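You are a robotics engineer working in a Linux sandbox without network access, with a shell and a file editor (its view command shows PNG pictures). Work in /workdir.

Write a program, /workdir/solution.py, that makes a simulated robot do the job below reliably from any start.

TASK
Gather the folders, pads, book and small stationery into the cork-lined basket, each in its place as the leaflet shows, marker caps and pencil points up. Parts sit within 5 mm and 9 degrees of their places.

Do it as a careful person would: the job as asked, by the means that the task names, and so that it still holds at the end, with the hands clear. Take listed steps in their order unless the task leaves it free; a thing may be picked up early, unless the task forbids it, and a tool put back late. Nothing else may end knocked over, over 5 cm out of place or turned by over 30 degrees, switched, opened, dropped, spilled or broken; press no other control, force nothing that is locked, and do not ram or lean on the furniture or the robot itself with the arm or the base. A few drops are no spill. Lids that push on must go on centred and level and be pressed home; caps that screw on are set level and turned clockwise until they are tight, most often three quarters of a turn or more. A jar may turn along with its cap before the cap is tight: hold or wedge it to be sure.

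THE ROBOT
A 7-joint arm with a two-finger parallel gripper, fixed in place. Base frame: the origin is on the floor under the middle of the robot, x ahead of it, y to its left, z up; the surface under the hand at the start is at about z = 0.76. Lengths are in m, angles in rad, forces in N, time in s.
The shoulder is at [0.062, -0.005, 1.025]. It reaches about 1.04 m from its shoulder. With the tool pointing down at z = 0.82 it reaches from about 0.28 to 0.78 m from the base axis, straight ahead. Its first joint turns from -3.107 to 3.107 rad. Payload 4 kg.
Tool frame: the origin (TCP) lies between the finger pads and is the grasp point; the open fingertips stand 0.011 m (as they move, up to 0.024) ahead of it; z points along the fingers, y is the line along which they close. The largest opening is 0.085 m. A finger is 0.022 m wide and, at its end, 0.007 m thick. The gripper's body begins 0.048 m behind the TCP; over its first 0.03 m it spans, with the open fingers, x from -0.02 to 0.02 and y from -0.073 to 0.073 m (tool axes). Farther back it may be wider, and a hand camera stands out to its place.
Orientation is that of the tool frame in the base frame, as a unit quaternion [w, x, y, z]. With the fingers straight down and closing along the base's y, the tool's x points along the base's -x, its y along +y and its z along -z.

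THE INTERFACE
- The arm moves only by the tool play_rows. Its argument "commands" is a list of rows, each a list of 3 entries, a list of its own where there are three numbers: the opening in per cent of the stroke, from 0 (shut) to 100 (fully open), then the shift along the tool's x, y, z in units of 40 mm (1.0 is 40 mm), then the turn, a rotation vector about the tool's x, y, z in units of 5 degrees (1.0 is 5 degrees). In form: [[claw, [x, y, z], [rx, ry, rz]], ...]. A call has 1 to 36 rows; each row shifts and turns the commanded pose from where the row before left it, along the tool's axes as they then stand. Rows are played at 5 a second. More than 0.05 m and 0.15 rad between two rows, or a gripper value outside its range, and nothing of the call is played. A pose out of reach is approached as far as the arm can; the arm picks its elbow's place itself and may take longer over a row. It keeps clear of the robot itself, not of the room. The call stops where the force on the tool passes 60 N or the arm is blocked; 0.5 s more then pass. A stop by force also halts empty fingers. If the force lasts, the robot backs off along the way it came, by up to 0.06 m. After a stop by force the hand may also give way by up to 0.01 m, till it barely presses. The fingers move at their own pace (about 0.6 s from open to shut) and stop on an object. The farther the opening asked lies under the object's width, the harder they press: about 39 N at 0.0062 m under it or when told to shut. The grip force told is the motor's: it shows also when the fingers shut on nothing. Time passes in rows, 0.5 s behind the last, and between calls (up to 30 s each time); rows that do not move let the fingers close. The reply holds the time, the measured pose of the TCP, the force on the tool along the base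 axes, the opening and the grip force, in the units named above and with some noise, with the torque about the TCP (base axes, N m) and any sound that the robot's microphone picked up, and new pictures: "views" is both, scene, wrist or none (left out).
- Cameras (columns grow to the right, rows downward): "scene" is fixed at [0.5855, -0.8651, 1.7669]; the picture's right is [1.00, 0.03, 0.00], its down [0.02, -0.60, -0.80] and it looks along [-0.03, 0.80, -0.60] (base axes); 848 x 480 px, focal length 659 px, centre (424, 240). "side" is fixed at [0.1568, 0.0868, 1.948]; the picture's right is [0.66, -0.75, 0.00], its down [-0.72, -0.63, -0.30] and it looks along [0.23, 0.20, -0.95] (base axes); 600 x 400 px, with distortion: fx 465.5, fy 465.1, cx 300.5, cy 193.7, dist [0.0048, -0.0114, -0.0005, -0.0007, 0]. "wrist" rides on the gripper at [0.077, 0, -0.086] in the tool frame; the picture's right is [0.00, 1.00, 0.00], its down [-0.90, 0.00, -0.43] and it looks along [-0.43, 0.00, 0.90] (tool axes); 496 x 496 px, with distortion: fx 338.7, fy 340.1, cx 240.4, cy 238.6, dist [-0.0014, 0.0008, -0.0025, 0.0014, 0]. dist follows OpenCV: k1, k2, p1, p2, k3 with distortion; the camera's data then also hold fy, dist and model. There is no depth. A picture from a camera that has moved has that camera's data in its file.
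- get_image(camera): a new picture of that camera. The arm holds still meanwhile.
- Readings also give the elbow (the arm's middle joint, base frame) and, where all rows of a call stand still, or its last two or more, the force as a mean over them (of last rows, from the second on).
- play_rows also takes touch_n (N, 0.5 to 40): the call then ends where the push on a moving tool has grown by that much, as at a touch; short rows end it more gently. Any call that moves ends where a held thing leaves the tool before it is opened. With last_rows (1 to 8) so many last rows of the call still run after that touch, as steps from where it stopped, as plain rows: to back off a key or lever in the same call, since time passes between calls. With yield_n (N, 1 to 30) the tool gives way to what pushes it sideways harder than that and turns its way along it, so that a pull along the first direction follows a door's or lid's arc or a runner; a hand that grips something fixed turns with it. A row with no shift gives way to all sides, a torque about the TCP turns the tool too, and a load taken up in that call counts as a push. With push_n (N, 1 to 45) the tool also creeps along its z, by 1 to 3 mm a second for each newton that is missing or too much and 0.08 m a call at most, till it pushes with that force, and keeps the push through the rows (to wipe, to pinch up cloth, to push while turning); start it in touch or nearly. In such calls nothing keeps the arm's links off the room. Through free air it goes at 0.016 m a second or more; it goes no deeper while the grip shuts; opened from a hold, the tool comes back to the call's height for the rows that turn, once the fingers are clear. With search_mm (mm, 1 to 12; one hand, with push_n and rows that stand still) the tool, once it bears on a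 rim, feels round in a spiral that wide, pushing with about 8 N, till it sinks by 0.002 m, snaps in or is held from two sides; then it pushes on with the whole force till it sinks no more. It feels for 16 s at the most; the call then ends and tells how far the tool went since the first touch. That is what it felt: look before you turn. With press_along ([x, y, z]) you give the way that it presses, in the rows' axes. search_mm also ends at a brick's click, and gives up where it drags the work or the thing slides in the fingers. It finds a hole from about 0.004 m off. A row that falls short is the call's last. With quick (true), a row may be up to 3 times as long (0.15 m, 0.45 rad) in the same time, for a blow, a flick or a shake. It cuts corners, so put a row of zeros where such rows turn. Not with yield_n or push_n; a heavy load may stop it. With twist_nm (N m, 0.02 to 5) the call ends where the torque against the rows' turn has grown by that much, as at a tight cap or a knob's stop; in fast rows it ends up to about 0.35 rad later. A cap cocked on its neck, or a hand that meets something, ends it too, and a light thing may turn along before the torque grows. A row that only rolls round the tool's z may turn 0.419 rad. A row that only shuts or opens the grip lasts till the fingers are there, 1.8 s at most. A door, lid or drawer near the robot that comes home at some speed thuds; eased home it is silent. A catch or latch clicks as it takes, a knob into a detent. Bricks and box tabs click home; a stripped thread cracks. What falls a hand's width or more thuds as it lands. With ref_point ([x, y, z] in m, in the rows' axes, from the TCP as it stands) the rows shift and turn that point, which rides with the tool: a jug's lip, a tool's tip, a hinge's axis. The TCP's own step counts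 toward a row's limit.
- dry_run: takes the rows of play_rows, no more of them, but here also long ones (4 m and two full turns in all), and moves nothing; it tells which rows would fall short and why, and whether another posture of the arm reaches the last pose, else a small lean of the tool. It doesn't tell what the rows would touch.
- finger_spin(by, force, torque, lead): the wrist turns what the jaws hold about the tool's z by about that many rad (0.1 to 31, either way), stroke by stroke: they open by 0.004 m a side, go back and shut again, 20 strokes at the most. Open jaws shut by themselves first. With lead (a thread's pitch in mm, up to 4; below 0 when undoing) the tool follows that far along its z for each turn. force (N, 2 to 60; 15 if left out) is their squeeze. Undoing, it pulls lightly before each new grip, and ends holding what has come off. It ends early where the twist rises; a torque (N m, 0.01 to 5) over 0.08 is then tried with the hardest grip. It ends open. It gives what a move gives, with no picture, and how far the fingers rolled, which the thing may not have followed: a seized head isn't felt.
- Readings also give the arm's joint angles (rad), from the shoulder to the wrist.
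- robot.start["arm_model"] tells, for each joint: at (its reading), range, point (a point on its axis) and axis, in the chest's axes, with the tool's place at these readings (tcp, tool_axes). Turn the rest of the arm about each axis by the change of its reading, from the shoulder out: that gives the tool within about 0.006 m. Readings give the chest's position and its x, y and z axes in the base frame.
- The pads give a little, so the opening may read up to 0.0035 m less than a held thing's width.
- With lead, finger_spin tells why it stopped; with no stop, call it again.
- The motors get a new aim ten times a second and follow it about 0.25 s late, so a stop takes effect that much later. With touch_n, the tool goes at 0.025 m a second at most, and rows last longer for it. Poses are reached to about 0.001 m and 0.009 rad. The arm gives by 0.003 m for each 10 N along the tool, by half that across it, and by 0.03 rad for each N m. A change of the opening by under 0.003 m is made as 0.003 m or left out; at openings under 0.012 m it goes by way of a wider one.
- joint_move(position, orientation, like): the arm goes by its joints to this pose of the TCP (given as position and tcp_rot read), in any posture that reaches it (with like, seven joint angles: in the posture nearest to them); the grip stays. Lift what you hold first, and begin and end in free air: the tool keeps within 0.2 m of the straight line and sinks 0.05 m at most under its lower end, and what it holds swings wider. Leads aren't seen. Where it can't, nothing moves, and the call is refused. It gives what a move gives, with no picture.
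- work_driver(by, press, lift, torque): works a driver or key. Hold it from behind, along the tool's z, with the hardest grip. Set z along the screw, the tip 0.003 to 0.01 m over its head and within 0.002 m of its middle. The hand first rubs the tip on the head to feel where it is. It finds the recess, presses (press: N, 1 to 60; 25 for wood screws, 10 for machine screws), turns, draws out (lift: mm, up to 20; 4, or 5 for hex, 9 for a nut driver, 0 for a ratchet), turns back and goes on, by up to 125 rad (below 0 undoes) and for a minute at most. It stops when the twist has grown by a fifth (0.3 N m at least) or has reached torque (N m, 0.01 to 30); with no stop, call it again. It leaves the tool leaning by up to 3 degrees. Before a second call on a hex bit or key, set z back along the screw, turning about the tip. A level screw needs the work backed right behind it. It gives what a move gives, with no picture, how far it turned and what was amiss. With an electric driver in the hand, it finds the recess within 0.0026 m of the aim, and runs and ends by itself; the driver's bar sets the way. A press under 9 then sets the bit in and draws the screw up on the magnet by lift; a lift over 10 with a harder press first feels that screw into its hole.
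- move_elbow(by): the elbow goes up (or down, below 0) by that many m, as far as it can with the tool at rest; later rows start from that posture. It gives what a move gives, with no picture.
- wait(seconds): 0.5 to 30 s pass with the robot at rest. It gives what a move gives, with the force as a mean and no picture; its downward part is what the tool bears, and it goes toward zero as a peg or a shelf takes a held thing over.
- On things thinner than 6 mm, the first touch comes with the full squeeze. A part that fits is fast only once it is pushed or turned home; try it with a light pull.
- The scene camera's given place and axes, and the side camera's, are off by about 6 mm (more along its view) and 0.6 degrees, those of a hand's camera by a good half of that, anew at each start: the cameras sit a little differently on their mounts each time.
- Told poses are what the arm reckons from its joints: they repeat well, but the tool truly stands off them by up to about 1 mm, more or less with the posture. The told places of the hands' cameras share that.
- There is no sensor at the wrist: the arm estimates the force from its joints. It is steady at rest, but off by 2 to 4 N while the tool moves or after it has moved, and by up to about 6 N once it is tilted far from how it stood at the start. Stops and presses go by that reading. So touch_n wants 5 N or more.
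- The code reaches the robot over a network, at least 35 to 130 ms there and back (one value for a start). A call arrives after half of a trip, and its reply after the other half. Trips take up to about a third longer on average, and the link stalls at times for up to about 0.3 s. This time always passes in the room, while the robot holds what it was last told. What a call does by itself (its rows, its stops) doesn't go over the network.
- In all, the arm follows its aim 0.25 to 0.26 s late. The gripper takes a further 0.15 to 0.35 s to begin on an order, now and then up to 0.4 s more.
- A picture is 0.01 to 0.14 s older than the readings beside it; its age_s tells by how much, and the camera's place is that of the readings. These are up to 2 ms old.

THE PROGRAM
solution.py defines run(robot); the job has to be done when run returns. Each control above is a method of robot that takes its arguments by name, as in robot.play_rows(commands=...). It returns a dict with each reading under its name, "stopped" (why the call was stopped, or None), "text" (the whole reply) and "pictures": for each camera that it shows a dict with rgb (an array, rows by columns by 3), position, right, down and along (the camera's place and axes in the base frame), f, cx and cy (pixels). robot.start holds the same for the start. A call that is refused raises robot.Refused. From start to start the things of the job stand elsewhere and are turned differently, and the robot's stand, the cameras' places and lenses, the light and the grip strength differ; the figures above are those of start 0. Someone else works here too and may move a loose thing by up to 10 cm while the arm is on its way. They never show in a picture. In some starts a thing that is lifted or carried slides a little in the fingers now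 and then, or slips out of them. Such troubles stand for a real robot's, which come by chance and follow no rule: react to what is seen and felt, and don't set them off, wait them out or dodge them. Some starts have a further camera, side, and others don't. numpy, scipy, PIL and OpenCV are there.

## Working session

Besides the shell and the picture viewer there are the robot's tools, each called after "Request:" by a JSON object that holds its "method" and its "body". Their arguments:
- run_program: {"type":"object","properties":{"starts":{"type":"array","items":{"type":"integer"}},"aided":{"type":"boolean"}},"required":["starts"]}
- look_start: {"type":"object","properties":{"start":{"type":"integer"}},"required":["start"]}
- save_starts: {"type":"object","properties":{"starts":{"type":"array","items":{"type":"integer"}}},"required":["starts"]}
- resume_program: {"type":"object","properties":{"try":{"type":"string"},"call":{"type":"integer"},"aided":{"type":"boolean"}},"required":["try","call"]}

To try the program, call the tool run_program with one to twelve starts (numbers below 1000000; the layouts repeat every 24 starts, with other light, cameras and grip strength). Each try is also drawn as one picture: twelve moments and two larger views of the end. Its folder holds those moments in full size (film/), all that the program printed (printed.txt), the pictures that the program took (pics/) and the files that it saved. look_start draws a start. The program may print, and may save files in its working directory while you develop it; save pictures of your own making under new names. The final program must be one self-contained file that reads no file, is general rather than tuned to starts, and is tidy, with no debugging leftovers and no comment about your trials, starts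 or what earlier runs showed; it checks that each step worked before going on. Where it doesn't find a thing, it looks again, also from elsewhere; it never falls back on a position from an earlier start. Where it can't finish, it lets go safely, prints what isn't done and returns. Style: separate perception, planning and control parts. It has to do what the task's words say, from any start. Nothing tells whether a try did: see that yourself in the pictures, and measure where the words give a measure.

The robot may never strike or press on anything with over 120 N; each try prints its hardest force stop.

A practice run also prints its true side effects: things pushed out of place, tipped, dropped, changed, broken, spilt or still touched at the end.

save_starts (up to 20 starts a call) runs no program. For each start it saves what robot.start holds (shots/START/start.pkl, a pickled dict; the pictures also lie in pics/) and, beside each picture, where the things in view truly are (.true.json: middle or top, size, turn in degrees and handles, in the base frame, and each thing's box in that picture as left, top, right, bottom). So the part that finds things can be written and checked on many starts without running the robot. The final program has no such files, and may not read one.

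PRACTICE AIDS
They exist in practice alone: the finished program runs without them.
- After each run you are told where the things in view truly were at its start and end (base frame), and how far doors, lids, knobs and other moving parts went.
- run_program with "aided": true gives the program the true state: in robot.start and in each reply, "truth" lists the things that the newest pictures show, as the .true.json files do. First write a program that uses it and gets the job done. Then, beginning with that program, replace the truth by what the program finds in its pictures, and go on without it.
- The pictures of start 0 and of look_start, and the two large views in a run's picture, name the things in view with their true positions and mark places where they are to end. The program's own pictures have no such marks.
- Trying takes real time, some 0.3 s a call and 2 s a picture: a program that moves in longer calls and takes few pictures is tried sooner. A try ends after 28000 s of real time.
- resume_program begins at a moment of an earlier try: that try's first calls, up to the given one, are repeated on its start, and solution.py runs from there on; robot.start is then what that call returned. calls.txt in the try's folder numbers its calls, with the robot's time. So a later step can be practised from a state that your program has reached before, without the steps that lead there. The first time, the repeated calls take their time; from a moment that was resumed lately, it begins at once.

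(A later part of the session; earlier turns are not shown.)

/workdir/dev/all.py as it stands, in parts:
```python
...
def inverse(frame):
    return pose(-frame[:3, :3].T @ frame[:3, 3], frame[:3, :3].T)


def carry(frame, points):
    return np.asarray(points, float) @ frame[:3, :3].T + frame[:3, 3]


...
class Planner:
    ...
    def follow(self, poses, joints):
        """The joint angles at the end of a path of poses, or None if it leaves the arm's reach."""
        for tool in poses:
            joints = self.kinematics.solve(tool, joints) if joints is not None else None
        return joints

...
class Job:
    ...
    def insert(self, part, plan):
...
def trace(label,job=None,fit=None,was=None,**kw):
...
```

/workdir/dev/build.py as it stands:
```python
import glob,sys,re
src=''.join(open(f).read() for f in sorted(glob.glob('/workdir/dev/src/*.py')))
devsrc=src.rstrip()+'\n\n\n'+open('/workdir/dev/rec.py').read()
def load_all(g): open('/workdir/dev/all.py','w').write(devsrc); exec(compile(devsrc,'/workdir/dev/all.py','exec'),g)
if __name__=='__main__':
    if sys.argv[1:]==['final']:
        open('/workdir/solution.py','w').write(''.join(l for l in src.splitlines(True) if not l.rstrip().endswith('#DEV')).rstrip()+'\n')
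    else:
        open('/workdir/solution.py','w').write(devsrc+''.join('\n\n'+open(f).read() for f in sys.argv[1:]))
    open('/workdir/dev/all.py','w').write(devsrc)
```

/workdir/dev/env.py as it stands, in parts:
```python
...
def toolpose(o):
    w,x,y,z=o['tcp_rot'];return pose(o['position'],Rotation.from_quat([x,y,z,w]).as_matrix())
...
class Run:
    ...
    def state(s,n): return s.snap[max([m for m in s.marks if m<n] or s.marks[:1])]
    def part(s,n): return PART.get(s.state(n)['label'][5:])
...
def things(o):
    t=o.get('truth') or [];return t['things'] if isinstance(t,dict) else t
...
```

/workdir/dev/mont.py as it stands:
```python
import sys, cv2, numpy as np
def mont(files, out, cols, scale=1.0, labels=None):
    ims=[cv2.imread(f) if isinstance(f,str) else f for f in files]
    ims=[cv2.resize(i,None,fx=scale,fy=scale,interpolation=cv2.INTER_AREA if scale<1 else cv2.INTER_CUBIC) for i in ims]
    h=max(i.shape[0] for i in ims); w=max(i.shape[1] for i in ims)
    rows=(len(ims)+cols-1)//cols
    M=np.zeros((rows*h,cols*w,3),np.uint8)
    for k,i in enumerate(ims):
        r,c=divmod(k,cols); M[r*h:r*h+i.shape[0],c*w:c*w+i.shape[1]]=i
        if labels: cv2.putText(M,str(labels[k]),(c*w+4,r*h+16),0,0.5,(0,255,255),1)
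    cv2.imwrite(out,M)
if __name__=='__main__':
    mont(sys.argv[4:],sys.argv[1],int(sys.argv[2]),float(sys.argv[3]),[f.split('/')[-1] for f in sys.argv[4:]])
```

Request:
{"method": "run_program", "body": {"starts": [1,2,3,4,5,6,7,8,9,10], "aided": true}}

```text
start 1: the program ran to its end; ended at 822 s after 334 calls; force stops 0; side effects: tidy yellow stapler is still touched; picture: runs/010_start1/film.png
truly, at the start (base frame, m): manila folder middle [0.528, 0.376, 0.878], turned -23.0 degrees; payroll folder middle [0.545, 0.415, 0.878], turned -23.0 degrees; steno pad middle [0.584, 0.303, 0.872], turned -23.0 degrees; steno pad middle [0.421, 0.326, 0.872], turned -23.0 degrees; spiral notebook middle [0.568, 0.264, 0.862], turned -23.0 degrees; spiral notebook middle [0.437, 0.365, 0.862], turned -23.0 degrees; paperback book middle [0.533, 0.234, 0.852], turned -23.0 degrees; battery pack middle [0.395, 0.292, 0.82], turned -23.0 degrees; pencil middle [0.491, -0.322, 0.779], turned -76.0 degrees; pencil middle [0.511, -0.4, 0.779], turned -76.0 degrees; flip chart marker middle [0.501, -0.362, 0.783], turned -76.0 degrees; flip chart marker middle [0.521, -0.439, 0.783], turned -76.0 degrees; flip chart marker middle [0.481, -0.284, 0.783], turned -76.0 degrees; stapler middle [0.302, -0.144, 0.774], turned -148.0 degrees; stapler middle [0.328, 0.042, 0.774], turned -102.0 degrees; wall charger middle [0.285, -0.283, 0.79], turned 24.0 degrees
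truly, at the end (base frame, m): manila folder middle [0.603, -0.03, 0.88], turned -90.0 degrees; payroll folder middle [0.58, -0.029, 0.881], turned -90.0 degrees; steno pad middle [0.552, 0.051, 0.875], turned -90.0 degrees; steno pad middle [0.553, -0.11, 0.875], turned -90.0 degrees; spiral notebook middle [0.524, 0.049, 0.865], turned -90.0 degrees; spiral notebook middle [0.526, -0.11, 0.865], turned -90.0 degrees; paperback book middle [0.493, 0.066, 0.86], turned -90.0 degrees; battery pack middle [0.493, -0.043, 0.843], turned -90.0 degrees; pencil middle [0.491, -0.132, 0.861], turned -30.0 degrees; pencil middle [0.492, -0.167, 0.86], turned -27.0 degrees; flip chart marker middle [0.454, -0.098, 0.846], turned -16.0 degrees; flip chart marker middle [0.454, -0.133, 0.846], turned -16.0 degrees; flip chart marker middle [0.454, -0.171, 0.846], turned -17.0 degrees; stapler middle [0.302, -0.144, 0.774], turned -148.0 degrees; stapler middle [0.422, 0.067, 1.195], turned -81.0 degrees; wall charger middle [0.285, -0.283, 0.79], turned 24.0 degrees
yellow stapler: the basket was not found again

start 2: the program ran to its end; ended at 1184 s after 474 calls; force stops 0; side effects: none; picture: runs/010_start2/film.png
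truly, at the start (base frame, m): manila folder middle [0.164, 0.581, 0.878], turned 53.0 degrees; payroll folder middle [0.13, 0.607, 0.878], turned 53.0 degrees; steno pad middle [0.249, 0.617, 0.872], turned 53.0 degrees; steno pad middle [0.185, 0.464, 0.872], turned 53.0 degrees; spiral notebook middle [0.282, 0.591, 0.862], turned 53.0 degrees; spiral notebook middle [0.152, 0.49, 0.862], turned 53.0 degrees; paperback book middle [0.303, 0.55, 0.852], turned 53.0 degrees; battery pack middle [0.212, 0.431, 0.82], turned 53.0 degrees; pencil middle [0.672, 0.127, 0.779], turned -46.0 degrees; pencil middle [0.728, 0.07, 0.779], turned -46.0 degrees; flip chart marker middle [0.7, 0.098, 0.783], turned -46.0 degrees; flip chart marker middle [0.756, 0.041, 0.783], turned -46.0 degrees; flip chart marker middle [0.644, 0.155, 0.783], turned -46.0 degrees; stapler middle [0.396, 0.098, 0.774], turned 158.0 degrees; stapler middle [0.249, 0.249, 0.774], turned -106.0 degrees; wall charger middle [0.79, -0.027, 0.79], turned -13.0 degrees
truly, at the end (base frame, m): manila folder middle [0.519, 0.404, 0.88], turned -45.0 degrees; payroll folder middle [0.506, 0.391, 0.88], turned -45.0 degrees; steno pad middle [0.425, 0.426, 0.875], turned -45.0 degrees; steno pad middle [0.537, 0.314, 0.875], turned -45.0 degrees; spiral notebook middle [0.408, 0.406, 0.865], turned -45.0 degrees; spiral notebook middle [0.52, 0.293, 0.865], turned -45.0 degrees; paperback book middle [0.371, 0.396, 0.86], turned -45.0 degrees; battery pack middle [0.449, 0.32, 0.843], turned -46.0 degrees; pencil middle [0.506, 0.252, 0.86], turned -15.0 degrees; pencil middle [0.534, 0.225, 0.86], turned -14.0 degrees; flip chart marker middle [0.461, 0.251, 0.846], turned -87.0 degrees; flip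 chart marker middle [0.488, 0.226, 0.846], turned 9.0 degrees; flip chart marker middle [0.513, 0.199, 0.846], turned 28.0 degrees; stapler middle [0.33, 0.373, 0.821], turned -45.0 degrees; stapler middle [0.402, 0.304, 0.821], turned 135.0 degrees; wall charger middle [0.283, 0.362, 0.83], turned -45.0 degrees

start 3: the program ran to its end; ended at 186 s after 80 calls; force stops 0; side effects: none; picture: runs/010_start3/film.png
truly, at the start (base frame, m): manila folder middle [0.269, 0.634, 0.878], turned 53.0 degrees; payroll folder middle [0.235, 0.659, 0.878], turned 53.0 degrees; steno pad middle [0.353, 0.671, 0.872], turned 53.0 degrees; steno pad middle [0.291, 0.517, 0.872], turned 53.0 degrees; spiral notebook middle [0.387, 0.645, 0.862], turned 53.0 degrees; spiral notebook middle [0.258, 0.542, 0.862], turned 53.0 degrees; paperback book middle [0.408, 0.605, 0.852], turned 53.0 degrees; battery pack middle [0.319, 0.484, 0.82], turned 53.0 degrees; pencil middle [0.7, 0.095, 0.779], turned -42.0 degrees; pencil middle [0.76, 0.042, 0.779], turned -42.0 degrees; flip chart marker middle [0.731, 0.068, 0.783], turned -42.0 degrees; flip chart marker middle [0.79, 0.014, 0.783], turned -42.0 degrees; flip chart marker middle [0.671, 0.121, 0.783], turned -42.0 degrees; stapler middle [0.442, 0.061, 0.774], turned 65.0 degrees; stapler middle [0.341, 0.205, 0.774], turned -32.0 degrees; wall charger middle [0.698, -0.163, 0.79], turned 3.0 degrees
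truly, at the end (base frame, m): manila folder middle [0.541, 0.376, 0.907], turned -43.0 degrees; payroll folder middle [0.489, 0.321, 0.933], turned -46.0 degrees; steno pad middle [0.353, 0.671, 0.872], turned 53.0 degrees; steno pad middle [0.291, 0.517, 0.872], turned 53.0 degrees; spiral notebook middle [0.387, 0.645, 0.862], turned 53.0 degrees; spiral notebook middle [0.258, 0.542, 0.862], turned 53.0 degrees; paperback book middle [0.402, 0.609, 0.853], turned 53.0 degrees; battery pack middle [0.319, 0.484, 0.82], turned 53.0 degrees; pencil middle [0.7, 0.095, 0.779], turned -42.0 degrees; pencil middle [0.76, 0.042, 0.779], turned -42.0 degrees; flip chart marker middle [0.731, 0.068, 0.783], turned -42.0 degrees; flip chart marker middle [0.79, 0.014, 0.783], turned -42.0 degrees; flip chart marker middle [0.671, 0.121, 0.783], turned -42.0 degrees; stapler middle [0.442, 0.061, 0.774], turned 65.0 degrees; stapler middle [0.341, 0.205, 0.774], turned -32.0 degrees; wall charger middle [0.698, -0.163, 0.79], turned 3.0 degrees
payroll folder: the way down was not free

start 4: the program ran to its end; ended at 1094 s after 430 calls; force stops 0; side effects: none; picture: runs/010_start4/film.png
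truly, at the start (base frame, m): manila folder middle [0.51, 0.337, 0.878], turned -2.0 degrees; payroll folder middle [0.512, 0.379, 0.878], turned -2.0 degrees; steno pad middle [0.588, 0.288, 0.872], turned -2.0 degrees; steno pad middle [0.426, 0.253, 0.872], turned -2.0 degrees; spiral notebook middle [0.586, 0.246, 0.862], turned -2.0 degrees; spiral notebook middle [0.428, 0.295, 0.862], turned -2.0 degrees; paperback book middle [0.565, 0.205, 0.852], turned -2.0 degrees; battery pack middle [0.415, 0.211, 0.82], turned -2.0 degrees; pencil middle [0.514, -0.317, 0.779], turned -89.0 degrees; pencil middle [0.515, -0.397, 0.779], turned -89.0 degrees; flip chart marker middle [0.515, -0.358, 0.783], turned -89.0 degrees; flip chart marker middle [0.516, -0.438, 0.783], turned -89.0 degrees; flip chart marker middle [0.513, -0.278, 0.783], turned -89.0 degrees; stapler middle [0.306, -0.163, 0.774], turned -103.0 degrees; stapler middle [0.319, 0.089, 0.774], turned 43.0 degrees; wall charger middle [0.373, -0.273, 0.79], turned -58.0 degrees
truly, at the end (base frame, m): manila folder middle [0.604, -0.03, 0.88], turned -90.0 degrees; payroll folder middle [0.575, -0.03, 0.881], turned -90.0 degrees; steno pad middle [0.558, 0.05, 0.875], turned -90.0 degrees; steno pad middle [0.55, -0.113, 0.875], turned -90.0 degrees; spiral notebook middle [0.525, 0.05, 0.865], turned -90.0 degrees; spiral notebook middle [0.524, -0.109, 0.865], turned -90.0 degrees; paperback book middle [0.492, 0.066, 0.86], turned -90.0 degrees; battery pack middle [0.494, -0.042, 0.843], turned -89.0 degrees; pencil middle [0.496, -0.126, 0.861], turned -28.0 degrees; pencil middle [0.493, -0.167, 0.86], turned -15.0 degrees; flip chart marker middle [0.455, -0.097, 0.846], turned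 -17.0 degrees; flip chart marker middle [0.454, -0.134, 0.846], turned -16.0 degrees; flip chart marker middle [0.454, -0.171, 0.846], turned -15.0 degrees; stapler middle [0.451, 0.076, 0.821], turned -90.0 degrees; stapler middle [0.449, -0.021, 0.821], turned -90.0 degrees; wall charger middle [0.406, 0.105, 0.83], turned -90.0 degrees

start 5: the program ran to its end; ended at 526 s after 251 calls; force stops 0; side effects: tidy yellow pad is still touched; picture: runs/010_start5/film.png
truly, at the start (base frame, m): manila folder middle [0.511, 0.256, 0.878], turned -1.0 degrees; payroll folder middle [0.511, 0.298, 0.878], turned -1.0 degrees; steno pad middle [0.59, 0.209, 0.872], turned -1.0 degrees; steno pad middle [0.429, 0.169, 0.872], turned -1.0 degrees; spiral notebook middle [0.589, 0.167, 0.862], turned -1.0 degrees; spiral notebook middle [0.43, 0.211, 0.862], turned -1.0 degrees; paperback book middle [0.568, 0.125, 0.852], turned -1.0 degrees; battery pack middle [0.418, 0.128, 0.82], turned -1.0 degrees; pencil middle [0.535, -0.445, 0.779], turned -90.0 degrees; pencil middle [0.534, -0.525, 0.779], turned -90.0 degrees; flip chart marker middle [0.535, -0.486, 0.783], turned -90.0 degrees; flip chart marker middle [0.534, -0.566, 0.783], turned -90.0 degrees; flip chart marker middle [0.535, -0.406, 0.783], turned -90.0 degrees; stapler middle [0.308, -0.229, 0.774], turned -177.0 degrees; stapler middle [0.292, 0.071, 0.774], turned 80.0 degrees; wall charger middle [0.29, -0.505, 0.79], turned -43.0 degrees
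truly, at the end (base frame, m): manila folder middle [0.603, -0.131, 0.88], turned -90.0 degrees; payroll folder middle [0.577, -0.129, 0.88], turned -90.0 degrees; steno pad middle [0.444, -0.128, 1.094], turned -16.0 degrees; steno pad middle [0.552, -0.211, 0.875], turned -90.0 degrees; spiral notebook middle [0.589, 0.167, 0.862], turned -1.0 degrees; spiral notebook middle [0.43, 0.211, 0.862], turned -1.0 degrees; paperback book middle [0.568, 0.125, 0.852], turned -1.0 degrees; battery pack middle [0.418, 0.128, 0.82], turned -1.0 degrees; pencil middle [0.535, -0.445, 0.779], turned -90.0 degrees; pencil middle [0.534, -0.525, 0.779], turned -90.0 degrees; flip chart marker middle [0.535, -0.486, 0.783], turned -90.0 degrees; flip chart marker middle [0.534, -0.566, 0.783], turned -90.0 degrees; flip chart marker middle [0.535, -0.406, 0.783], turned -90.0 degrees; stapler middle [0.308, -0.229, 0.774], turned -177.0 degrees; stapler middle [0.292, 0.071, 0.774], turned 80.0 degrees; wall charger middle [0.29, -0.505, 0.79], turned -43.0 degrees
yellow steno pad: it went wrong too often

start 6: the program ran to its end; ended at 400 s after 184 calls; force stops 0; side effects: tidy pay folder is still touched; picture: runs/010_start6/film.png
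truly, at the start (base frame, m): manila folder middle [0.215, 0.572, 0.878], turned 34.0 degrees; payroll folder middle [0.191, 0.607, 0.878], turned 34.0 degrees; steno pad middle [0.307, 0.579, 0.872], turned 34.0 degrees; steno pad middle [0.198, 0.454, 0.872], turned 34.0 degrees; spiral notebook middle [0.33, 0.544, 0.862], turned 34.0 degrees; spiral notebook middle [0.175, 0.489, 0.862], turned 34.0 degrees; paperback book middle [0.337, 0.499, 0.852], turned 34.0 degrees; battery pack middle [0.213, 0.414, 0.82], turned 34.0 degrees; pencil middle [0.667, 0.103, 0.779], turned -48.0 degrees; pencil middle [0.721, 0.044, 0.779], turned -48.0 degrees; flip chart marker middle [0.694, 0.073, 0.783], turned -48.0 degrees; flip chart marker middle [0.748, 0.013, 0.783], turned -48.0 degrees; flip chart marker middle [0.64, 0.132, 0.783], turned -48.0 degrees; stapler middle [0.467, 0.054, 0.774], turned -16.0 degrees; stapler middle [0.278, 0.233, 0.774], turned -132.0 degrees; wall charger middle [0.629, -0.111, 0.79], turned -74.0 degrees
truly, at the end (base frame, m): manila folder middle [0.554, 0.369, 0.88], turned -45.0 degrees; payroll folder middle [0.4, 0.234, 1.06], turned -150.0 degrees; steno pad middle [0.307, 0.579, 0.872], turned 34.0 degrees; steno pad middle [0.198, 0.454, 0.872], turned 34.0 degrees; spiral notebook middle [0.33, 0.544, 0.862], turned 34.0 degrees; spiral notebook middle [0.175, 0.489, 0.862], turned 34.0 degrees; paperback book middle [0.337, 0.499, 0.852], turned 34.0 degrees; battery pack middle [0.213, 0.414, 0.82], turned 34.0 degrees; pencil middle [0.667, 0.103, 0.779], turned -48.0 degrees; pencil middle [0.721, 0.044, 0.779], turned -48.0 degrees; flip chart marker middle [0.694, 0.073, 0.783], turned -48.0 degrees;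 flip chart marker middle [0.748, 0.013, 0.783], turned -48.0 degrees; flip chart marker middle [0.64, 0.132, 0.783], turned -48.0 degrees; stapler middle [0.467, 0.054, 0.774], turned -16.0 degrees; stapler middle [0.278, 0.233, 0.774], turned -132.0 degrees; wall charger middle [0.629, -0.111, 0.79], turned -74.0 degrees
payroll folder: it went wrong too often

start 7: the program ran to its end; ended at 401 s after 172 calls; force stops 0; side effects: tidy cells is still touched; picture: runs/010_start7/film.png
truly, at the start (base frame, m): manila folder middle [0.539, 0.407, 0.878], turned -14.0 degrees; payroll folder middle [0.549, 0.447, 0.878], turned -14.0 degrees; steno pad middle [0.606, 0.343, 0.872], turned -14.0 degrees; steno pad middle [0.44, 0.341, 0.872], turned -14.0 degrees; spiral notebook middle [0.596, 0.302, 0.862], turned -14.0 degrees; spiral notebook middle [0.45, 0.382, 0.862], turned -14.0 degrees; paperback book middle [0.566, 0.267, 0.852], turned -14.0 degrees; battery pack middle [0.421, 0.303, 0.82], turned -14.0 degrees; pencil middle [0.522, -0.272, 0.779], turned -90.0 degrees; pencil middle [0.522, -0.352, 0.779], turned -90.0 degrees; flip chart marker middle [0.522, -0.313, 0.783], turned -90.0 degrees; flip chart marker middle [0.522, -0.393, 0.783], turned -90.0 degrees; flip chart marker middle [0.522, -0.233, 0.783], turned -90.0 degrees; stapler middle [0.313, -0.112, 0.774], turned 122.0 degrees; stapler middle [0.313, 0.156, 0.774], turned -177.0 degrees; wall charger middle [0.386, -0.314, 0.79], turned 130.0 degrees
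truly, at the end (base frame, m): manila folder middle [0.602, 0.019, 0.88], turned -90.0 degrees; payroll folder middle [0.578, 0.022, 0.88], turned -90.0 degrees; steno pad middle [0.552, 0.097, 0.875], turned -90.0 degrees; steno pad middle [0.552, -0.061, 0.875], turned -90.0 degrees; spiral notebook middle [0.525, 0.1, 0.865], turned -90.0 degrees; spiral notebook middle [0.526, -0.058, 0.865], turned -90.0 degrees; paperback book middle [0.566, 0.267, 0.852], turned -14.0 degrees; battery pack middle [0.41, 0.11, 1.194], turned 105.0 degrees; pencil middle [0.522, -0.272, 0.779], turned -90.0 degrees; pencil middle [0.522, -0.352, 0.779], turned -90.0 degrees; flip chart marker middle [0.522, -0.313, 0.783], turned -90.0 degrees; flip chart marker middle [0.522, -0.393, 0.783], turned -90.0 degrees; flip chart marker middle [0.522, -0.233, 0.783], turned -90.0 degrees; stapler middle [0.313, -0.112, 0.774], turned 122.0 degrees; stapler middle [0.313, 0.156, 0.774], turned -177.0 degrees; wall charger middle [0.386, -0.314, 0.79], turned 130.0 degrees
battery pack: the basket was not found again

start 8: the program ran to its end; ended at 477 s after 237 calls; force stops 0; side effects: tidy black notebook is still touched; picture: runs/010_start8/film.png
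truly, at the start (base frame, m): manila folder middle [0.21, 0.66, 0.878], turned 42.0 degrees; payroll folder middle [0.182, 0.691, 0.878], turned 42.0 degrees; steno pad middle [0.3, 0.68, 0.872], turned 42.0 degrees; steno pad middle [0.21, 0.541, 0.872], turned 42.0 degrees; spiral notebook middle [0.328, 0.649, 0.862], turned 42.0 degrees; spiral notebook middle [0.182, 0.572, 0.862], turned 42.0 degrees; paperback book middle [0.342, 0.605, 0.852], turned 42.0 degrees; battery pack middle [0.231, 0.503, 0.82], turned 42.0 degrees; pencil middle [0.672, 0.14, 0.779], turned -55.0 degrees; pencil middle [0.719, 0.075, 0.779], turned -55.0 degrees; flip chart marker middle [0.696, 0.106, 0.783], turned -55.0 degrees; flip chart marker middle [0.742, 0.041, 0.783], turned -55.0 degrees; flip chart marker middle [0.65, 0.172, 0.783], turned -55.0 degrees; stapler middle [0.445, 0.15, 0.774], turned 116.0 degrees; stapler middle [0.234, 0.34, 0.774], turned -92.0 degrees; wall charger middle [0.61, -0.045, 0.79], turned 151.0 degrees
truly, at the end (base frame, m): manila folder middle [0.554, 0.442, 0.88], turned -45.0 degrees; payroll folder middle [0.534, 0.425, 0.88], turned -45.0 degrees; steno pad middle [0.3, 0.681, 0.872], turned 43.0 degrees; steno pad middle [0.573, 0.348, 0.875], turned -45.0 degrees; spiral notebook middle [0.328, 0.649, 0.862], turned 42.0 degrees; spiral notebook middle [0.445, 0.331, 1.096], turned 37.0 degrees; paperback book middle [0.342, 0.605, 0.852], turned 42.0 degrees; battery pack middle [0.231, 0.503, 0.82], turned 42.0 degrees; pencil middle [0.672, 0.14, 0.779], turned -55.0 degrees; pencil middle [0.719, 0.075, 0.779], turned -55.0 degrees; flip chart marker middle [0.696, 0.106, 0.783], turned -55.0 degrees; flip chart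 marker middle [0.742, 0.041, 0.783], turned -55.0 degrees; flip chart marker middle [0.65, 0.172, 0.783], turned -55.0 degrees; stapler middle [0.445, 0.15, 0.774], turned 116.0 degrees; stapler middle [0.234, 0.34, 0.774], turned -92.0 degrees; wall charger middle [0.61, -0.045, 0.79], turned 151.0 degrees
yellow steno pad: it went wrong too often
black notebook: it went wrong too often

start 9: the program ran to its end; ended at 1139 s after 442 calls; force stops 0; side effects: none; picture: runs/010_start9/film.png
truly, at the start (base frame, m): manila folder middle [0.169, 0.637, 0.878], turned 44.0 degrees; payroll folder middle [0.14, 0.667, 0.878], turned 44.0 degrees; steno pad middle [0.259, 0.659, 0.872], turned 44.0 degrees; steno pad middle [0.172, 0.518, 0.872], turned 44.0 degrees; spiral notebook middle [0.288, 0.629, 0.862], turned 44.0 degrees; spiral notebook middle [0.143, 0.549, 0.862], turned 44.0 degrees; paperback book middle [0.302, 0.585, 0.852], turned 44.0 degrees; battery pack middle [0.194, 0.481, 0.82], turned 44.0 degrees; pencil middle [0.669, 0.215, 0.779], turned -45.0 degrees; pencil middle [0.725, 0.159, 0.779], turned -45.0 degrees; flip chart marker middle [0.698, 0.186, 0.783], turned -45.0 degrees; flip chart marker middle [0.754, 0.13, 0.783], turned -45.0 degrees; flip chart marker middle [0.641, 0.243, 0.783], turned -45.0 degrees; stapler middle [0.543, 0.146, 0.774], turned 143.0 degrees; stapler middle [0.278, 0.322, 0.774], turned -67.0 degrees; wall charger middle [0.828, 0.093, 0.79], turned -179.0 degrees
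truly, at the end (base frame, m): manila folder middle [0.518, 0.477, 0.88], turned -45.0 degrees; payroll folder middle [0.5, 0.459, 0.88], turned -45.0 degrees; steno pad middle [0.426, 0.497, 0.875], turned -45.0 degrees; steno pad middle [0.539, 0.385, 0.875], turned -45.0 degrees; spiral notebook middle [0.409, 0.476, 0.865], turned -45.0 degrees; spiral notebook middle [0.519, 0.365, 0.865], turned -45.0 degrees; paperback book middle [0.372, 0.465, 0.86], turned -45.0 degrees; battery pack middle [0.448, 0.39, 0.843], turned -45.0 degrees; pencil middle [0.506, 0.327, 0.861], turned -90.0 degrees; pencil middle [0.536, 0.3, 0.86], turned 13.0 degrees; flip chart marker middle [0.461, 0.323, 0.846], turned -66.0 degrees; flip chart marker middle [0.486, 0.297, 0.846], turned 50.0 degrees; flip chart marker middle [0.512, 0.272, 0.846], turned 31.0 degrees; stapler middle [0.331, 0.443, 0.821], turned -45.0 degrees; stapler middle [0.403, 0.374, 0.821], turned 135.0 degrees; wall charger middle [0.284, 0.431, 0.83], turned 135.0 degrees

start 10: the program ran to its end; ended at 969 s after 388 calls; force stops 0; side effects: tidy teal charger is still touched; picture: runs/010_start10/film.png
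truly, at the start (base frame, m): manila folder middle [0.589, 0.397, 0.878], turned -6.0 degrees; payroll folder middle [0.593, 0.438, 0.878], turned -6.0 degrees; steno pad middle [0.664, 0.343, 0.872], turned -6.0 degrees; steno pad middle [0.5, 0.318, 0.872], turned -6.0 degrees; spiral notebook middle [0.659, 0.301, 0.862], turned -6.0 degrees; spiral notebook middle [0.504, 0.36, 0.862], turned -6.0 degrees; paperback book middle [0.635, 0.262, 0.852], turned -6.0 degrees; battery pack middle [0.486, 0.277, 0.82], turned -6.0 degrees; pencil middle [0.497, -0.257, 0.779], turned -105.0 degrees; pencil middle [0.477, -0.335, 0.779], turned -105.0 degrees; flip chart marker middle [0.487, -0.297, 0.783], turned -105.0 degrees; flip chart marker middle [0.467, -0.374, 0.783], turned -105.0 degrees; flip chart marker middle [0.507, -0.219, 0.783], turned -105.0 degrees; stapler middle [0.346, -0.221, 0.774], turned 162.0 degrees; stapler middle [0.308, -0.04, 0.774], turned 158.0 degrees; wall charger middle [0.314, 0.236, 0.79], turned 156.0 degrees
truly, at the end (base frame, m): manila folder middle [0.603, 0.02, 0.88], turned -90.0 degrees; payroll folder middle [0.579, 0.022, 0.88], turned -90.0 degrees; steno pad middle [0.551, 0.102, 0.875], turned -90.0 degrees; steno pad middle [0.552, -0.059, 0.875], turned -90.0 degrees; spiral notebook middle [0.526, 0.098, 0.865], turned -90.0 degrees; spiral notebook middle [0.524, -0.057, 0.865], turned -90.0 degrees; paperback book middle [0.491, 0.116, 0.86], turned -90.0 degrees; battery pack middle [0.493, 0.009, 0.843], turned -90.0 degrees; pencil middle [0.492, -0.077, 0.86], turned -27.0 degrees; pencil middle [0.492, -0.117, 0.86], turned -46.0 degrees; flip chart marker middle [0.454, -0.046, 0.846], turned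 -15.0 degrees; flip chart marker middle [0.454, -0.083, 0.846], turned -18.0 degrees; flip chart marker middle [0.454, -0.12, 0.846], turned -14.0 degrees; stapler middle [0.447, 0.126, 0.821], turned -90.0 degrees; stapler middle [0.448, 0.028, 0.821], turned -90.0 degrees; wall charger middle [0.314, 0.236, 0.79], turned 156.0 degrees
teal charger: the basket was not found again
```

```bash
cd /workdir; cat > dev/sum.py <<'EOF'
import sys,glob,re
# sum.py run : the unusual lines of each trace
for d in sorted(glob.glob(f'/workdir/runs/{sys.argv[1]}*'),key=lambda d:int(d.split('start')[1])):
    try: L=open(d+'/trace.txt').read().splitlines()
    except FileNotFoundError: print(d,'no trace');continue
    print('#',d.split('/')[-1],[l for l in L if '====' in l][-1:]);part='';shown=0;last=None
    for i,l in enumerate(L):
        if '====' in l: part=l.split('==== ')[1].split(' t=')[0]
        odd=any(k in l for k in ('TROUBLE','REFUSED','reach why','NOTE')) or ('STOP' in l and 'as much as' not in l) or ('insert' in l and 'True' in l)
        if odd and shown<int(sys.argv[2] if len(sys.argv)>2 else 6):
            shown+=1
            if 'TROUBLE' in l and i-1!=last: print('     ',L[i-1][:110])
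            print('  ',part,'|',re.sub(r' force \S+ \S+ \S+','',l)[:120]);last=i
EOF
python3 dev/sum.py 010 5
```

```text
# 010_start1 [' 304 ==== yellow stapler t=768 wall 824 cpu 33']
   yellow stapler |  319 REFUSED why it found no way there; nothing moved
   yellow stapler |  319 reach why the arm refused a joint move (it found no way there; nothing moved)
   yellow stapler |  320 REFUSED why it found no way there; nothing moved
   yellow stapler |  320 reach why the arm refused a joint move (it found no way there; nothing moved)
   yellow stapler |  321 REFUSED why it found no way there; nothing moved
# 010_start2 [' 474 ==== end t=1184 wall 1243 cpu 51']
        35 ==== manila folder t=70 wall 78 cpu 8
   manila folder |   35 TROUBLE why there is no way to take it
   red notebook |  149 STOP call play_rows why stopped in row 27: the held thing left the tool; the commanded pose is
   red notebook |  149 insert offset 0.0 0.0 sunk 34.9 stopped True
       424 grip width 0.0 want 45.0 force 1.0 -0.3 0.6
   pink cube |  426 TROUBLE why the fingers did not close on it
# 010_start3 ['  62 ==== payroll folder t=140 wall 171 cpu 14']
   manila folder |   53 insert offset 0.0 0.0 sunk 4.0 stopped True
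   manila folder |   55 insert offset 0.0 1.3 sunk 3.4 stopped True
   manila folder |   57 insert offset 0.0 -1.3 sunk 4.8 stopped True
   manila folder |   59 insert offset 2.6 0.0 sunk 6.5 stopped True
        74 STOP call play_rows why stopped in row 12: the force on the tool changed by as much as was ask force 5.1 
   payroll folder |   74 TROUBLE why the way down was not free
# 010_start4 [' 430 ==== end t=1094 wall 1156 cpu 46']
   blue steno pad |   90 insert offset 0.0 0.0 sunk 30.6 stopped True
   yellow steno pad |  108 insert offset 0.0 0.0 sunk 31.2 stopped True
# 010_start5 [' 226 ==== yellow steno pad t=470 wall 591 cpu 18']
   payroll folder |   74 insert offset 0.0 0.0 sunk 1.7 stopped True
   payroll folder |   76 insert offset 0.0 1.3 sunk 1.4 stopped True
   payroll folder |   78 insert offset 0.0 -1.3 sunk 0.7 stopped True
   payroll folder |   80 insert offset 2.6 0.0 sunk -1.4 stopped True
   payroll folder |   82 insert offset -2.6 0.0 sunk 1.9 stopped True
# 010_start6 [' 157 ==== payroll folder t=343 wall 447 cpu 24']
   manila folder |   51 insert offset 0.0 0.0 sunk 3.8 stopped True
   manila folder |   53 insert offset 0.0 1.3 sunk 2.9 stopped True
   manila folder |   55 insert offset 0.0 -1.3 sunk 2.9 stopped True
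   manila folder |   57 insert offset 2.6 0.0 sunk 4.1 stopped True
   manila folder |   59 insert offset -2.6 0.0 sunk 0.6 stopped True
# 010_start7 [' 147 ==== battery pack t=357 wall 408 cpu 17']
   battery pack |  159 REFUSED why it found no way there; nothing moved
   battery pack |  159 reach why the arm refused a joint move (it found no way there; nothing moved)
   battery pack |  160 REFUSED why it found no way there; nothing moved
   battery pack |  160 reach why the arm refused a joint move (it found no way there; nothing moved)
   battery pack |  160 TROUBLE why there is no free way
# 010_start8 [' 213 ==== black notebook t=430 wall 495 cpu 32']
   yellow steno pad |  103 STOP call play_rows why stopped in row 6: the held thing left the tool; the commanded pose is 
   yellow steno pad |  103 TROUBLE why the arm was stopped (stopped in row 6: the held thing left the tool; t
       116 ==== yellow steno pad t=260 wall 279 cpu 19
   yellow steno pad |  116 TROUBLE why there is no way to take it
       123 ==== yellow steno pad t=270 wall 293 cpu 23
   yellow steno pad |  123 TROUBLE why there is no way to take it
       127 ==== yellow steno pad t=275 wall 299 cpu 25
   yellow steno pad |  127 TROUBLE why there is no way to take it
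# 010_start9 [' 442 ==== end t=1138 wall 1256 cpu 44']
# 010_start10 [' 361 ==== teal charger t=925 wall 1017 cpu 42']
   blue steno pad |   94 insert offset 0.0 0.0 sunk 37.1 stopped True
   red notebook |  144 STOP call play_rows why stopped in row 6: the held thing left the tool; the commanded pose is 
   red notebook |  144 TROUBLE why the arm was stopped (stopped in row 6: the held thing left the tool; t
   left pencil |  226 insert offset 0.0 0.0 sunk -3.1 stopped True
   left pencil |  228 insert offset 0.0 1.3 sunk -3.1 stopped True
```

```bash
cd /workdir && cat > dev/dist.py <<'EOF'
from env import *
# disturbances seen in the truth: slides in the hand, and things that moved by themselves
for d in sorted(glob.glob(f'/workdir/runs/{sys.argv[1]}*'),key=lambda d:int(d.split('start')[1])):
    R=Run(d.split('/')[-1]);print('#',d.split('/')[-1]);prev=None;rel=None;out={}
    for n,(c,k,o) in enumerate(R.log):
        if 'position' not in o or not things(o): continue
        T=toolpose(o);now=things(o);p=R.part(n+1);held=None
        if o['grip_force']>5 and o['grip_width']>.003 and p is not None:
            ts=[t for t in now if abs(np.array(t['size'])[[0,2]]-p.size[[0,2]]).max()<.003 or p.name.endswith('charger') and t['name']=='wall charger']
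            guess=carry(T,rel if rel is not None else (0,0,.02 if p.kind!='flat' else .1))
            t=min(ts,key=lambda t:np.linalg.norm(t['centre']-guess)) if ts else None
            if t is not None and np.linalg.norm(t['centre']-guess)<.11:
                held=t;r=carry(inverse(T),t['centre'])
                if rel is None: r0=r;n0=n;rl=r;z0=T[2,3]
                if np.linalg.norm(r-rl)>.0018: out.setdefault((n0,p.name),[]).append('+%d(%s,h%.0f) x%.0f z%.0f t%s'%(n-n0,c[0],(T[2,3]-z0)*1000,*((r-r0)*1000)[[0,2]],t.get('tilt')));rl=r
                rel=r
        else: rel=None
        if prev is not None:
            for t in now:
                if t is held or len(prev)!=len(now): continue
                dd=min(np.linalg.norm(np.array(t['centre'])-u['centre']) for u in prev if u['name']==t['name']) if any(u['name']==t['name'] for u in prev) else 0
                if dd>.008 and not (p is not None and abs(np.array(t['size'])[[0,2]]-p.size[[0,2]]).max()<.003 and pw>5) and [u['name'] for u in prev]==[u['name'] for u in now]: out.setdefault((n,'MOVED'),[]).append('%s %.0f'%(t['name'],dd*1000))
        prev=now;pw=o['grip_force']
    for k,v in list(out.items())[:14]: print('  ',k,'; '.join(v[:5]))
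EOF
python3 dev/dist.py 010
```

```text
# 010_start1
# 010_start2
# 010_start3
   (44, 'manila folder') +4(j,h229) x4 z-1 t8; +5(j,h241) x6 z-1 t3; +9(p,h48) x8 z-2 t3; +11(p,h50) x11 z-3 t5; +13(p,h48) x15 z-3 t7
   (69, 'payroll folder') +3(p,h248) x1 z-0 t12; +5(p,h93) x12 z65 t12; +7(p,h111) x13 z81 t12; +8(p,h175) x15 z148 t12
# 010_start4
# 010_start5
   (65, 'payroll folder') +4(j,h243) x4 z5 t3; +17(p,h50) x5 z7 t3; +26(p,h215) x6 z7 t19; +31(p,h64) x6 z6 t4; +44(p,h53) x6 z8 t4
   (174, 'yellow steno pad') +15(p,h59) x-0 z1 t0; +18(p,h57) x-2 z-0 t1; +28(p,h233) x-1 z0 t25; +33(p,h55) x-2 z-1 t1
# 010_start6
   (43, 'manila folder') +3(p,h241) x7 z4 t4; +14(p,h49) x9 z4 t4; +19(p,h56) x10 z4 t5; +20(p,h48) x10 z5 t4; +30(p,h65) x9 z4 t4
   (93, 'payroll folder') +11(j,h85) x3 z5 t2; +12(p,h66) x10 z11 t7; +14(p,h65) x11 z11 t8; +17(p,h65) x9 z11 t8; +19(p,h65) x7 z9 t6
# 010_start7
# 010_start8
   (138, 'black notebook') +4(j,h175) x3 z6 t2; +12(p,h60) x1 z6 t2; +18(p,h58) x1 z5 t2; +33(p,h64) x-1 z5 t2
# 010_start9
   (312, 'yellow stapler') +2(p,h27) x-1 z2 t9
# 010_start10
   (47, 'manila folder') +4(j,h238) x1 z1 t1
   (66, 'payroll folder') +3(p,h248) x1 z1 t12; +7(p,h61) x2 z1 t1
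   (84, 'blue steno pad') +4(j,h214) x2 z8 t1
   (105, 'yellow steno pad') +7(p,h62) x-1 z0 t1
   (123, 'black notebook') +6(p,h61) x-1 z1 t0
   (175, 'battery pack') +7(p,h61) x1 z0 t3
   (215, 'left pencil') +4(j,h220) x-2 z1 t60
   (242, 'right pencil') +5(j,h436) x-1 z1 t0
   (263, 'red marker') +5(j,h354) x-1 z1 t1
   (284, 'green marker') +6(p,h121) x-1 z1 t0
   (326, 'yellow stapler') +3(p,h131) x-1 z1 t1
   (347, 'red stapler') +4(j,h217) x-1 z-1 t9
```

```bash
cd /workdir && cat > dev/follow.py <<'EOF'
from env import *
# follow.py run from to: truth of the current part per call: in the tool frame (centre, tilt about tool y by top/foot), and against its seat
R=Run(sys.argv[1]);lo,hi=int(sys.argv[2]),int(sys.argv[3]);p=R.part(lo+1);st=R.state(lo+1);B=st['at']['basket']
c=carry(st['at'][p.name],Z*p.size[2]/2) if p.name in st['at'] else None;rel=None
for n in range(lo,min(hi+1,len(R.log))):
    o=R.log[n][2]
    if 'position' not in o: continue
    T=toolpose(o);guess=carry(T,rel) if rel is not None else c if c is not None else T[:3,3]
    ts=[t for t in things(o) if abs(np.array(t['size'])[[0,2]]-p.size[[0,2]]).max()<.003 or p.name.endswith('charger') and t['name']=='wall charger']
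    if not ts: continue
    t=min(ts,key=lambda t:np.linalg.norm(np.array(t['centre'])-guess));c=np.array(t['centre']);held=o['grip_force']>5
    r=carry(inverse(T),c);rel=r if held else None
    f=lambda v:' '.join('%.1f'%x for x in v)
    print(n,R.log[n][0][:1],'t%.1f w%.1f g%.0f z%.3f'%(o['time'],o['grip_width']*1000,o['grip_force'],T[2,3]),'| tool',f(r*1000) if held else '-','| seat',f((carry(inverse(B@p.seat),c)-Z*p.size[2]/2)*1000),'| tilt',t.get('tilt'),'F',f(o['wrist_force']),'M',' '.join('%.2f'%x for x in o['moment']),(o['stopped'] or '')[11:50])
EOF
for s in 1 2 3 4 5 6 7 8 9 10; do python3 - <<EOF
import sys; sys.path.insert(0,'/workdir/dev')
from env import *
R=Run('010_start$s');print($s,np.median([o['grip_force'] for _,_,o in R.log if o.get('grip_force',0)>5]),end='; ')
EOF
done; echo; python3 dev/follow.py 010_start3 44 60; echo; python3 dev/follow.py 010_start6 43 51; echo; python3 dev/follow.py 010_start8 100 106;  python3 dev/follow.py 010_start10 142 147; python3 dev/follow.py 010_start2 146 151
```

```text
1 22.75; 2 25.8; 3 19.55; 4 26.7; 5 25.6; 6 35.2; 7 29.6; 8 27.7; 9 38.7; 10 19.7; 
44 p t95.5 w5.9 g19 z0.999 | tool 5.8 -0.5 154.4 | seat -388.3 -14.2 -4.3 | tilt 2 F -1.0 -1.2 3.1 M -0.27 0.04 -0.15 
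46 p t98.1 w5.9 g20 z1.044 | tool 6.4 0.3 153.2 | seat -389.0 -16.3 40.7 | tilt 2 F 0.1 0.1 -1.9 M -0.02 0.15 -0.16 
47 p t101.2 w5.9 g20 z1.243 | tool 6.8 0.7 153.6 | seat -395.2 25.6 287.7 | tilt 23 F 0.0 -0.8 -2.0 M 0.05 0.20 0.02 
48 j t103.8 w5.9 g20 z1.228 | tool 10.0 -1.2 153.7 | seat -72.1 17.9 238.5 | tilt 8 F -0.3 0.1 -1.2 M 0.02 0.45 -0.22 
49 j t106.2 w5.9 g20 z1.239 | tool 12.1 -1.1 153.4 | seat -2.0 -151.0 232.7 | tilt 3 F -0.5 -0.8 -1.7 M 0.26 0.17 0.08 
50 p t116.3 w5.9 g19 z1.063 | tool 11.5 -0.7 152.9 | seat -4.3 -0.6 56.5 | tilt 3 F -0.7 -0.8 -1.0 M 0.16 0.17 0.10 
52 p t118.0 w5.9 g20 z1.063 | tool 11.5 -1.0 152.8 | seat -5.7 0.8 57.5 | tilt 2 F -0.3 -1.9 -2.6 M 0.17 0.11 0.15 
53 p t121.3 w5.9 g19 z1.047 | tool 13.9 -1.5 152.1 | seat -6.5 0.1 40.5 | tilt 3 F 0.3 -1.9 -0.8 M 0.10 0.13 -0.07 row 13: the force on the tool changed b
54 p t122.8 w5.9 g20 z1.053 | tool 14.3 -1.1 152.7 | seat -7.2 0.8 45.5 | tilt 4 F -1.2 0.4 -2.5 M 0.01 0.02 0.07 
55 p t125.9 w5.9 g19 z1.048 | tool 17.1 -1.1 151.6 | seat -9.3 0.1 39.5 | tilt 5 F -0.4 -1.5 -1.3 M 0.28 0.27 0.10 row 12: the force on the tool changed b
56 p t127.3 w5.9 g20 z1.054 | tool 16.8 -1.3 152.1 | seat -10.7 0.1 45.5 | tilt 5 F -0.7 -1.1 -0.6 M 0.30 0.29 0.02 
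57 p t130.7 w5.9 g19 z1.046 | tool 21.1 0.5 151.5 | seat -13.5 -1.3 35.5 | tilt 7 F -0.1 -0.7 -3.2 M 0.03 0.12 0.00 row 14: the force on the tool changed b
58 p t132.1 w5.9 g20 z1.053 | tool 21.0 0.2 151.0 | seat -14.9 -1.3 42.5 | tilt 7 F -0.8 -0.8 -3.3 M 0.04 -0.03 0.09 
59 p t135.7 w5.9 g20 z1.045 | tool 23.6 -0.1 151.3 | seat -13.5 0.1 32.5 | tilt 8 F -0.3 0.5 -1.8 M -0.03 0.17 0.02 row 15: the force on the tool changed b
60 p t136.9 w12.9 g0 z1.045 | tool - | seat -12.8 -0.6 25.5 | tilt 11 F 0.4 0.0 -1.1 M -0.14 -0.02 -0.10 

43 p t95.8 w5.9 g35 z0.990 | tool -45.5 0.1 135.9 | seat -382.3 -94.3 -3.1 | tilt 2 F 0.2 -0.1 0.3 M 0.08 -0.27 0.21 
45 p t98.2 w5.9 g35 z1.035 | tool -45.0 0.5 135.8 | seat -382.3 -94.2 41.9 | tilt 2 F 1.5 0.3 -3.3 M -0.26 0.32 0.15 
46 p t101.5 w5.9 g35 z1.230 | tool -38.8 0.6 140.0 | seat -383.7 -98.4 230.9 | tilt 4 F -0.3 -0.3 -0.2 M -0.15 0.11 0.10 
47 j t104.3 w5.9 g34 z1.230 | tool -39.1 0.2 139.0 | seat -0.9 -220.0 231.9 | tilt 3 F 1.2 -0.3 -2.9 M -0.16 0.23 0.04 
48 p t116.3 w5.9 g35 z1.054 | tool -38.5 0.1 139.1 | seat -2.2 1.3 55.8 | tilt 3 F 1.2 -0.6 -2.0 M 0.17 0.20 0.05 
50 p t117.8 w5.9 g35 z1.055 | tool -38.8 -0.0 139.3 | seat -3.7 -0.1 55.8 | tilt 3 F 2.4 -0.2 -2.6 M 0.09 0.34 0.03 
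51 p t121.0 w5.9 g35 z1.039 | tool -39.3 0.6 139.8 | seat -3.0 0.6 39.8 | tilt 4 F 1.1 0.4 2.2 M 0.08 0.25 0.01 row 13: the force on the tool changed b

100 p t243.1 w22.4 g0 z0.990 | tool - | seat -267.8 41.3 -3.0 | tilt 0 F -1.8 0.5 -0.7 M 0.04 -0.30 0.09 
101 p t244.7 w8.0 g28 z0.990 | tool -42.3 -2.3 109.8 | seat -267.8 41.3 -3.0 | tilt 0 F -1.7 0.6 -0.8 M 0.01 -0.25 0.06 
103 p t246.2 w0.0 g20 z1.022 | tool -52.1 -1.3 140.7 | seat -268.5 42.0 -3.0 | tilt 0 F -0.4 1.9 -0.5 M -0.22 -0.06 -0.12 row 6: the held thing left the tool; th
105 p t247.9 w40.0 g0 z1.022 | tool - | seat -268.5 42.0 -3.0 | tilt 0 F -0.4 1.8 -0.4 M -0.23 -0.07 -0.12 
142 p t343.4 w8.0 g20 z0.972 | tool -19.9 0.3 106.9 | seat -200.7 134.8 0.3 | tilt 0 F 0.8 -0.1 -0.3 M 0.00 0.15 0.04 
144 p t345.4 w0.0 g16 z1.001 | tool -23.5 1.0 137.0 | seat -199.7 135.8 -0.7 | tilt 0 F 0.5 -0.2 0.4 M 0.08 0.22 0.15 row 6: the held thing left the tool; th
146 p t347.2 w40.0 g0 z1.001 | tool - | seat -199.7 135.8 -0.7 | tilt 0 F 0.7 -0.3 0.9 M 0.08 0.27 0.12 
146 p t354.8 w8.1 g26 z1.035 | tool -21.0 0.2 106.3 | seat 0.5 -0.3 61.1 | tilt 0 F -1.8 -0.7 -0.6 M -0.02 -0.25 0.08 
148 p t356.4 w8.1 g26 z1.035 | tool -21.0 -0.6 107.0 | seat 2.6 1.8 60.1 | tilt 0 F -1.5 -0.3 -0.4 M -0.15 -0.18 0.10 
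149 p t362.2 w0.0 g16 z0.989 | tool -24.2 -1.8 121.1 | seat 2.6 3.2 -0.9 | tilt 1 F -1.1 0.0 3.3 M -0.06 -0.13 0.16 row 27: the held thing left the tool; t
150 p t363.7 w14.1 g0 z0.989 | tool - | seat 2.6 3.2 0.1 | tilt 1 F -1.7 0.0 2.3 M -0.02 -0.19 0.10 
151 p t366.3 w14.1 g0 z1.043 | tool - | seat 3.3 1.1 -0.9 | tilt 0 F -1.4 -0.6 0.3 M -0.04 -0.23 0.07 
```

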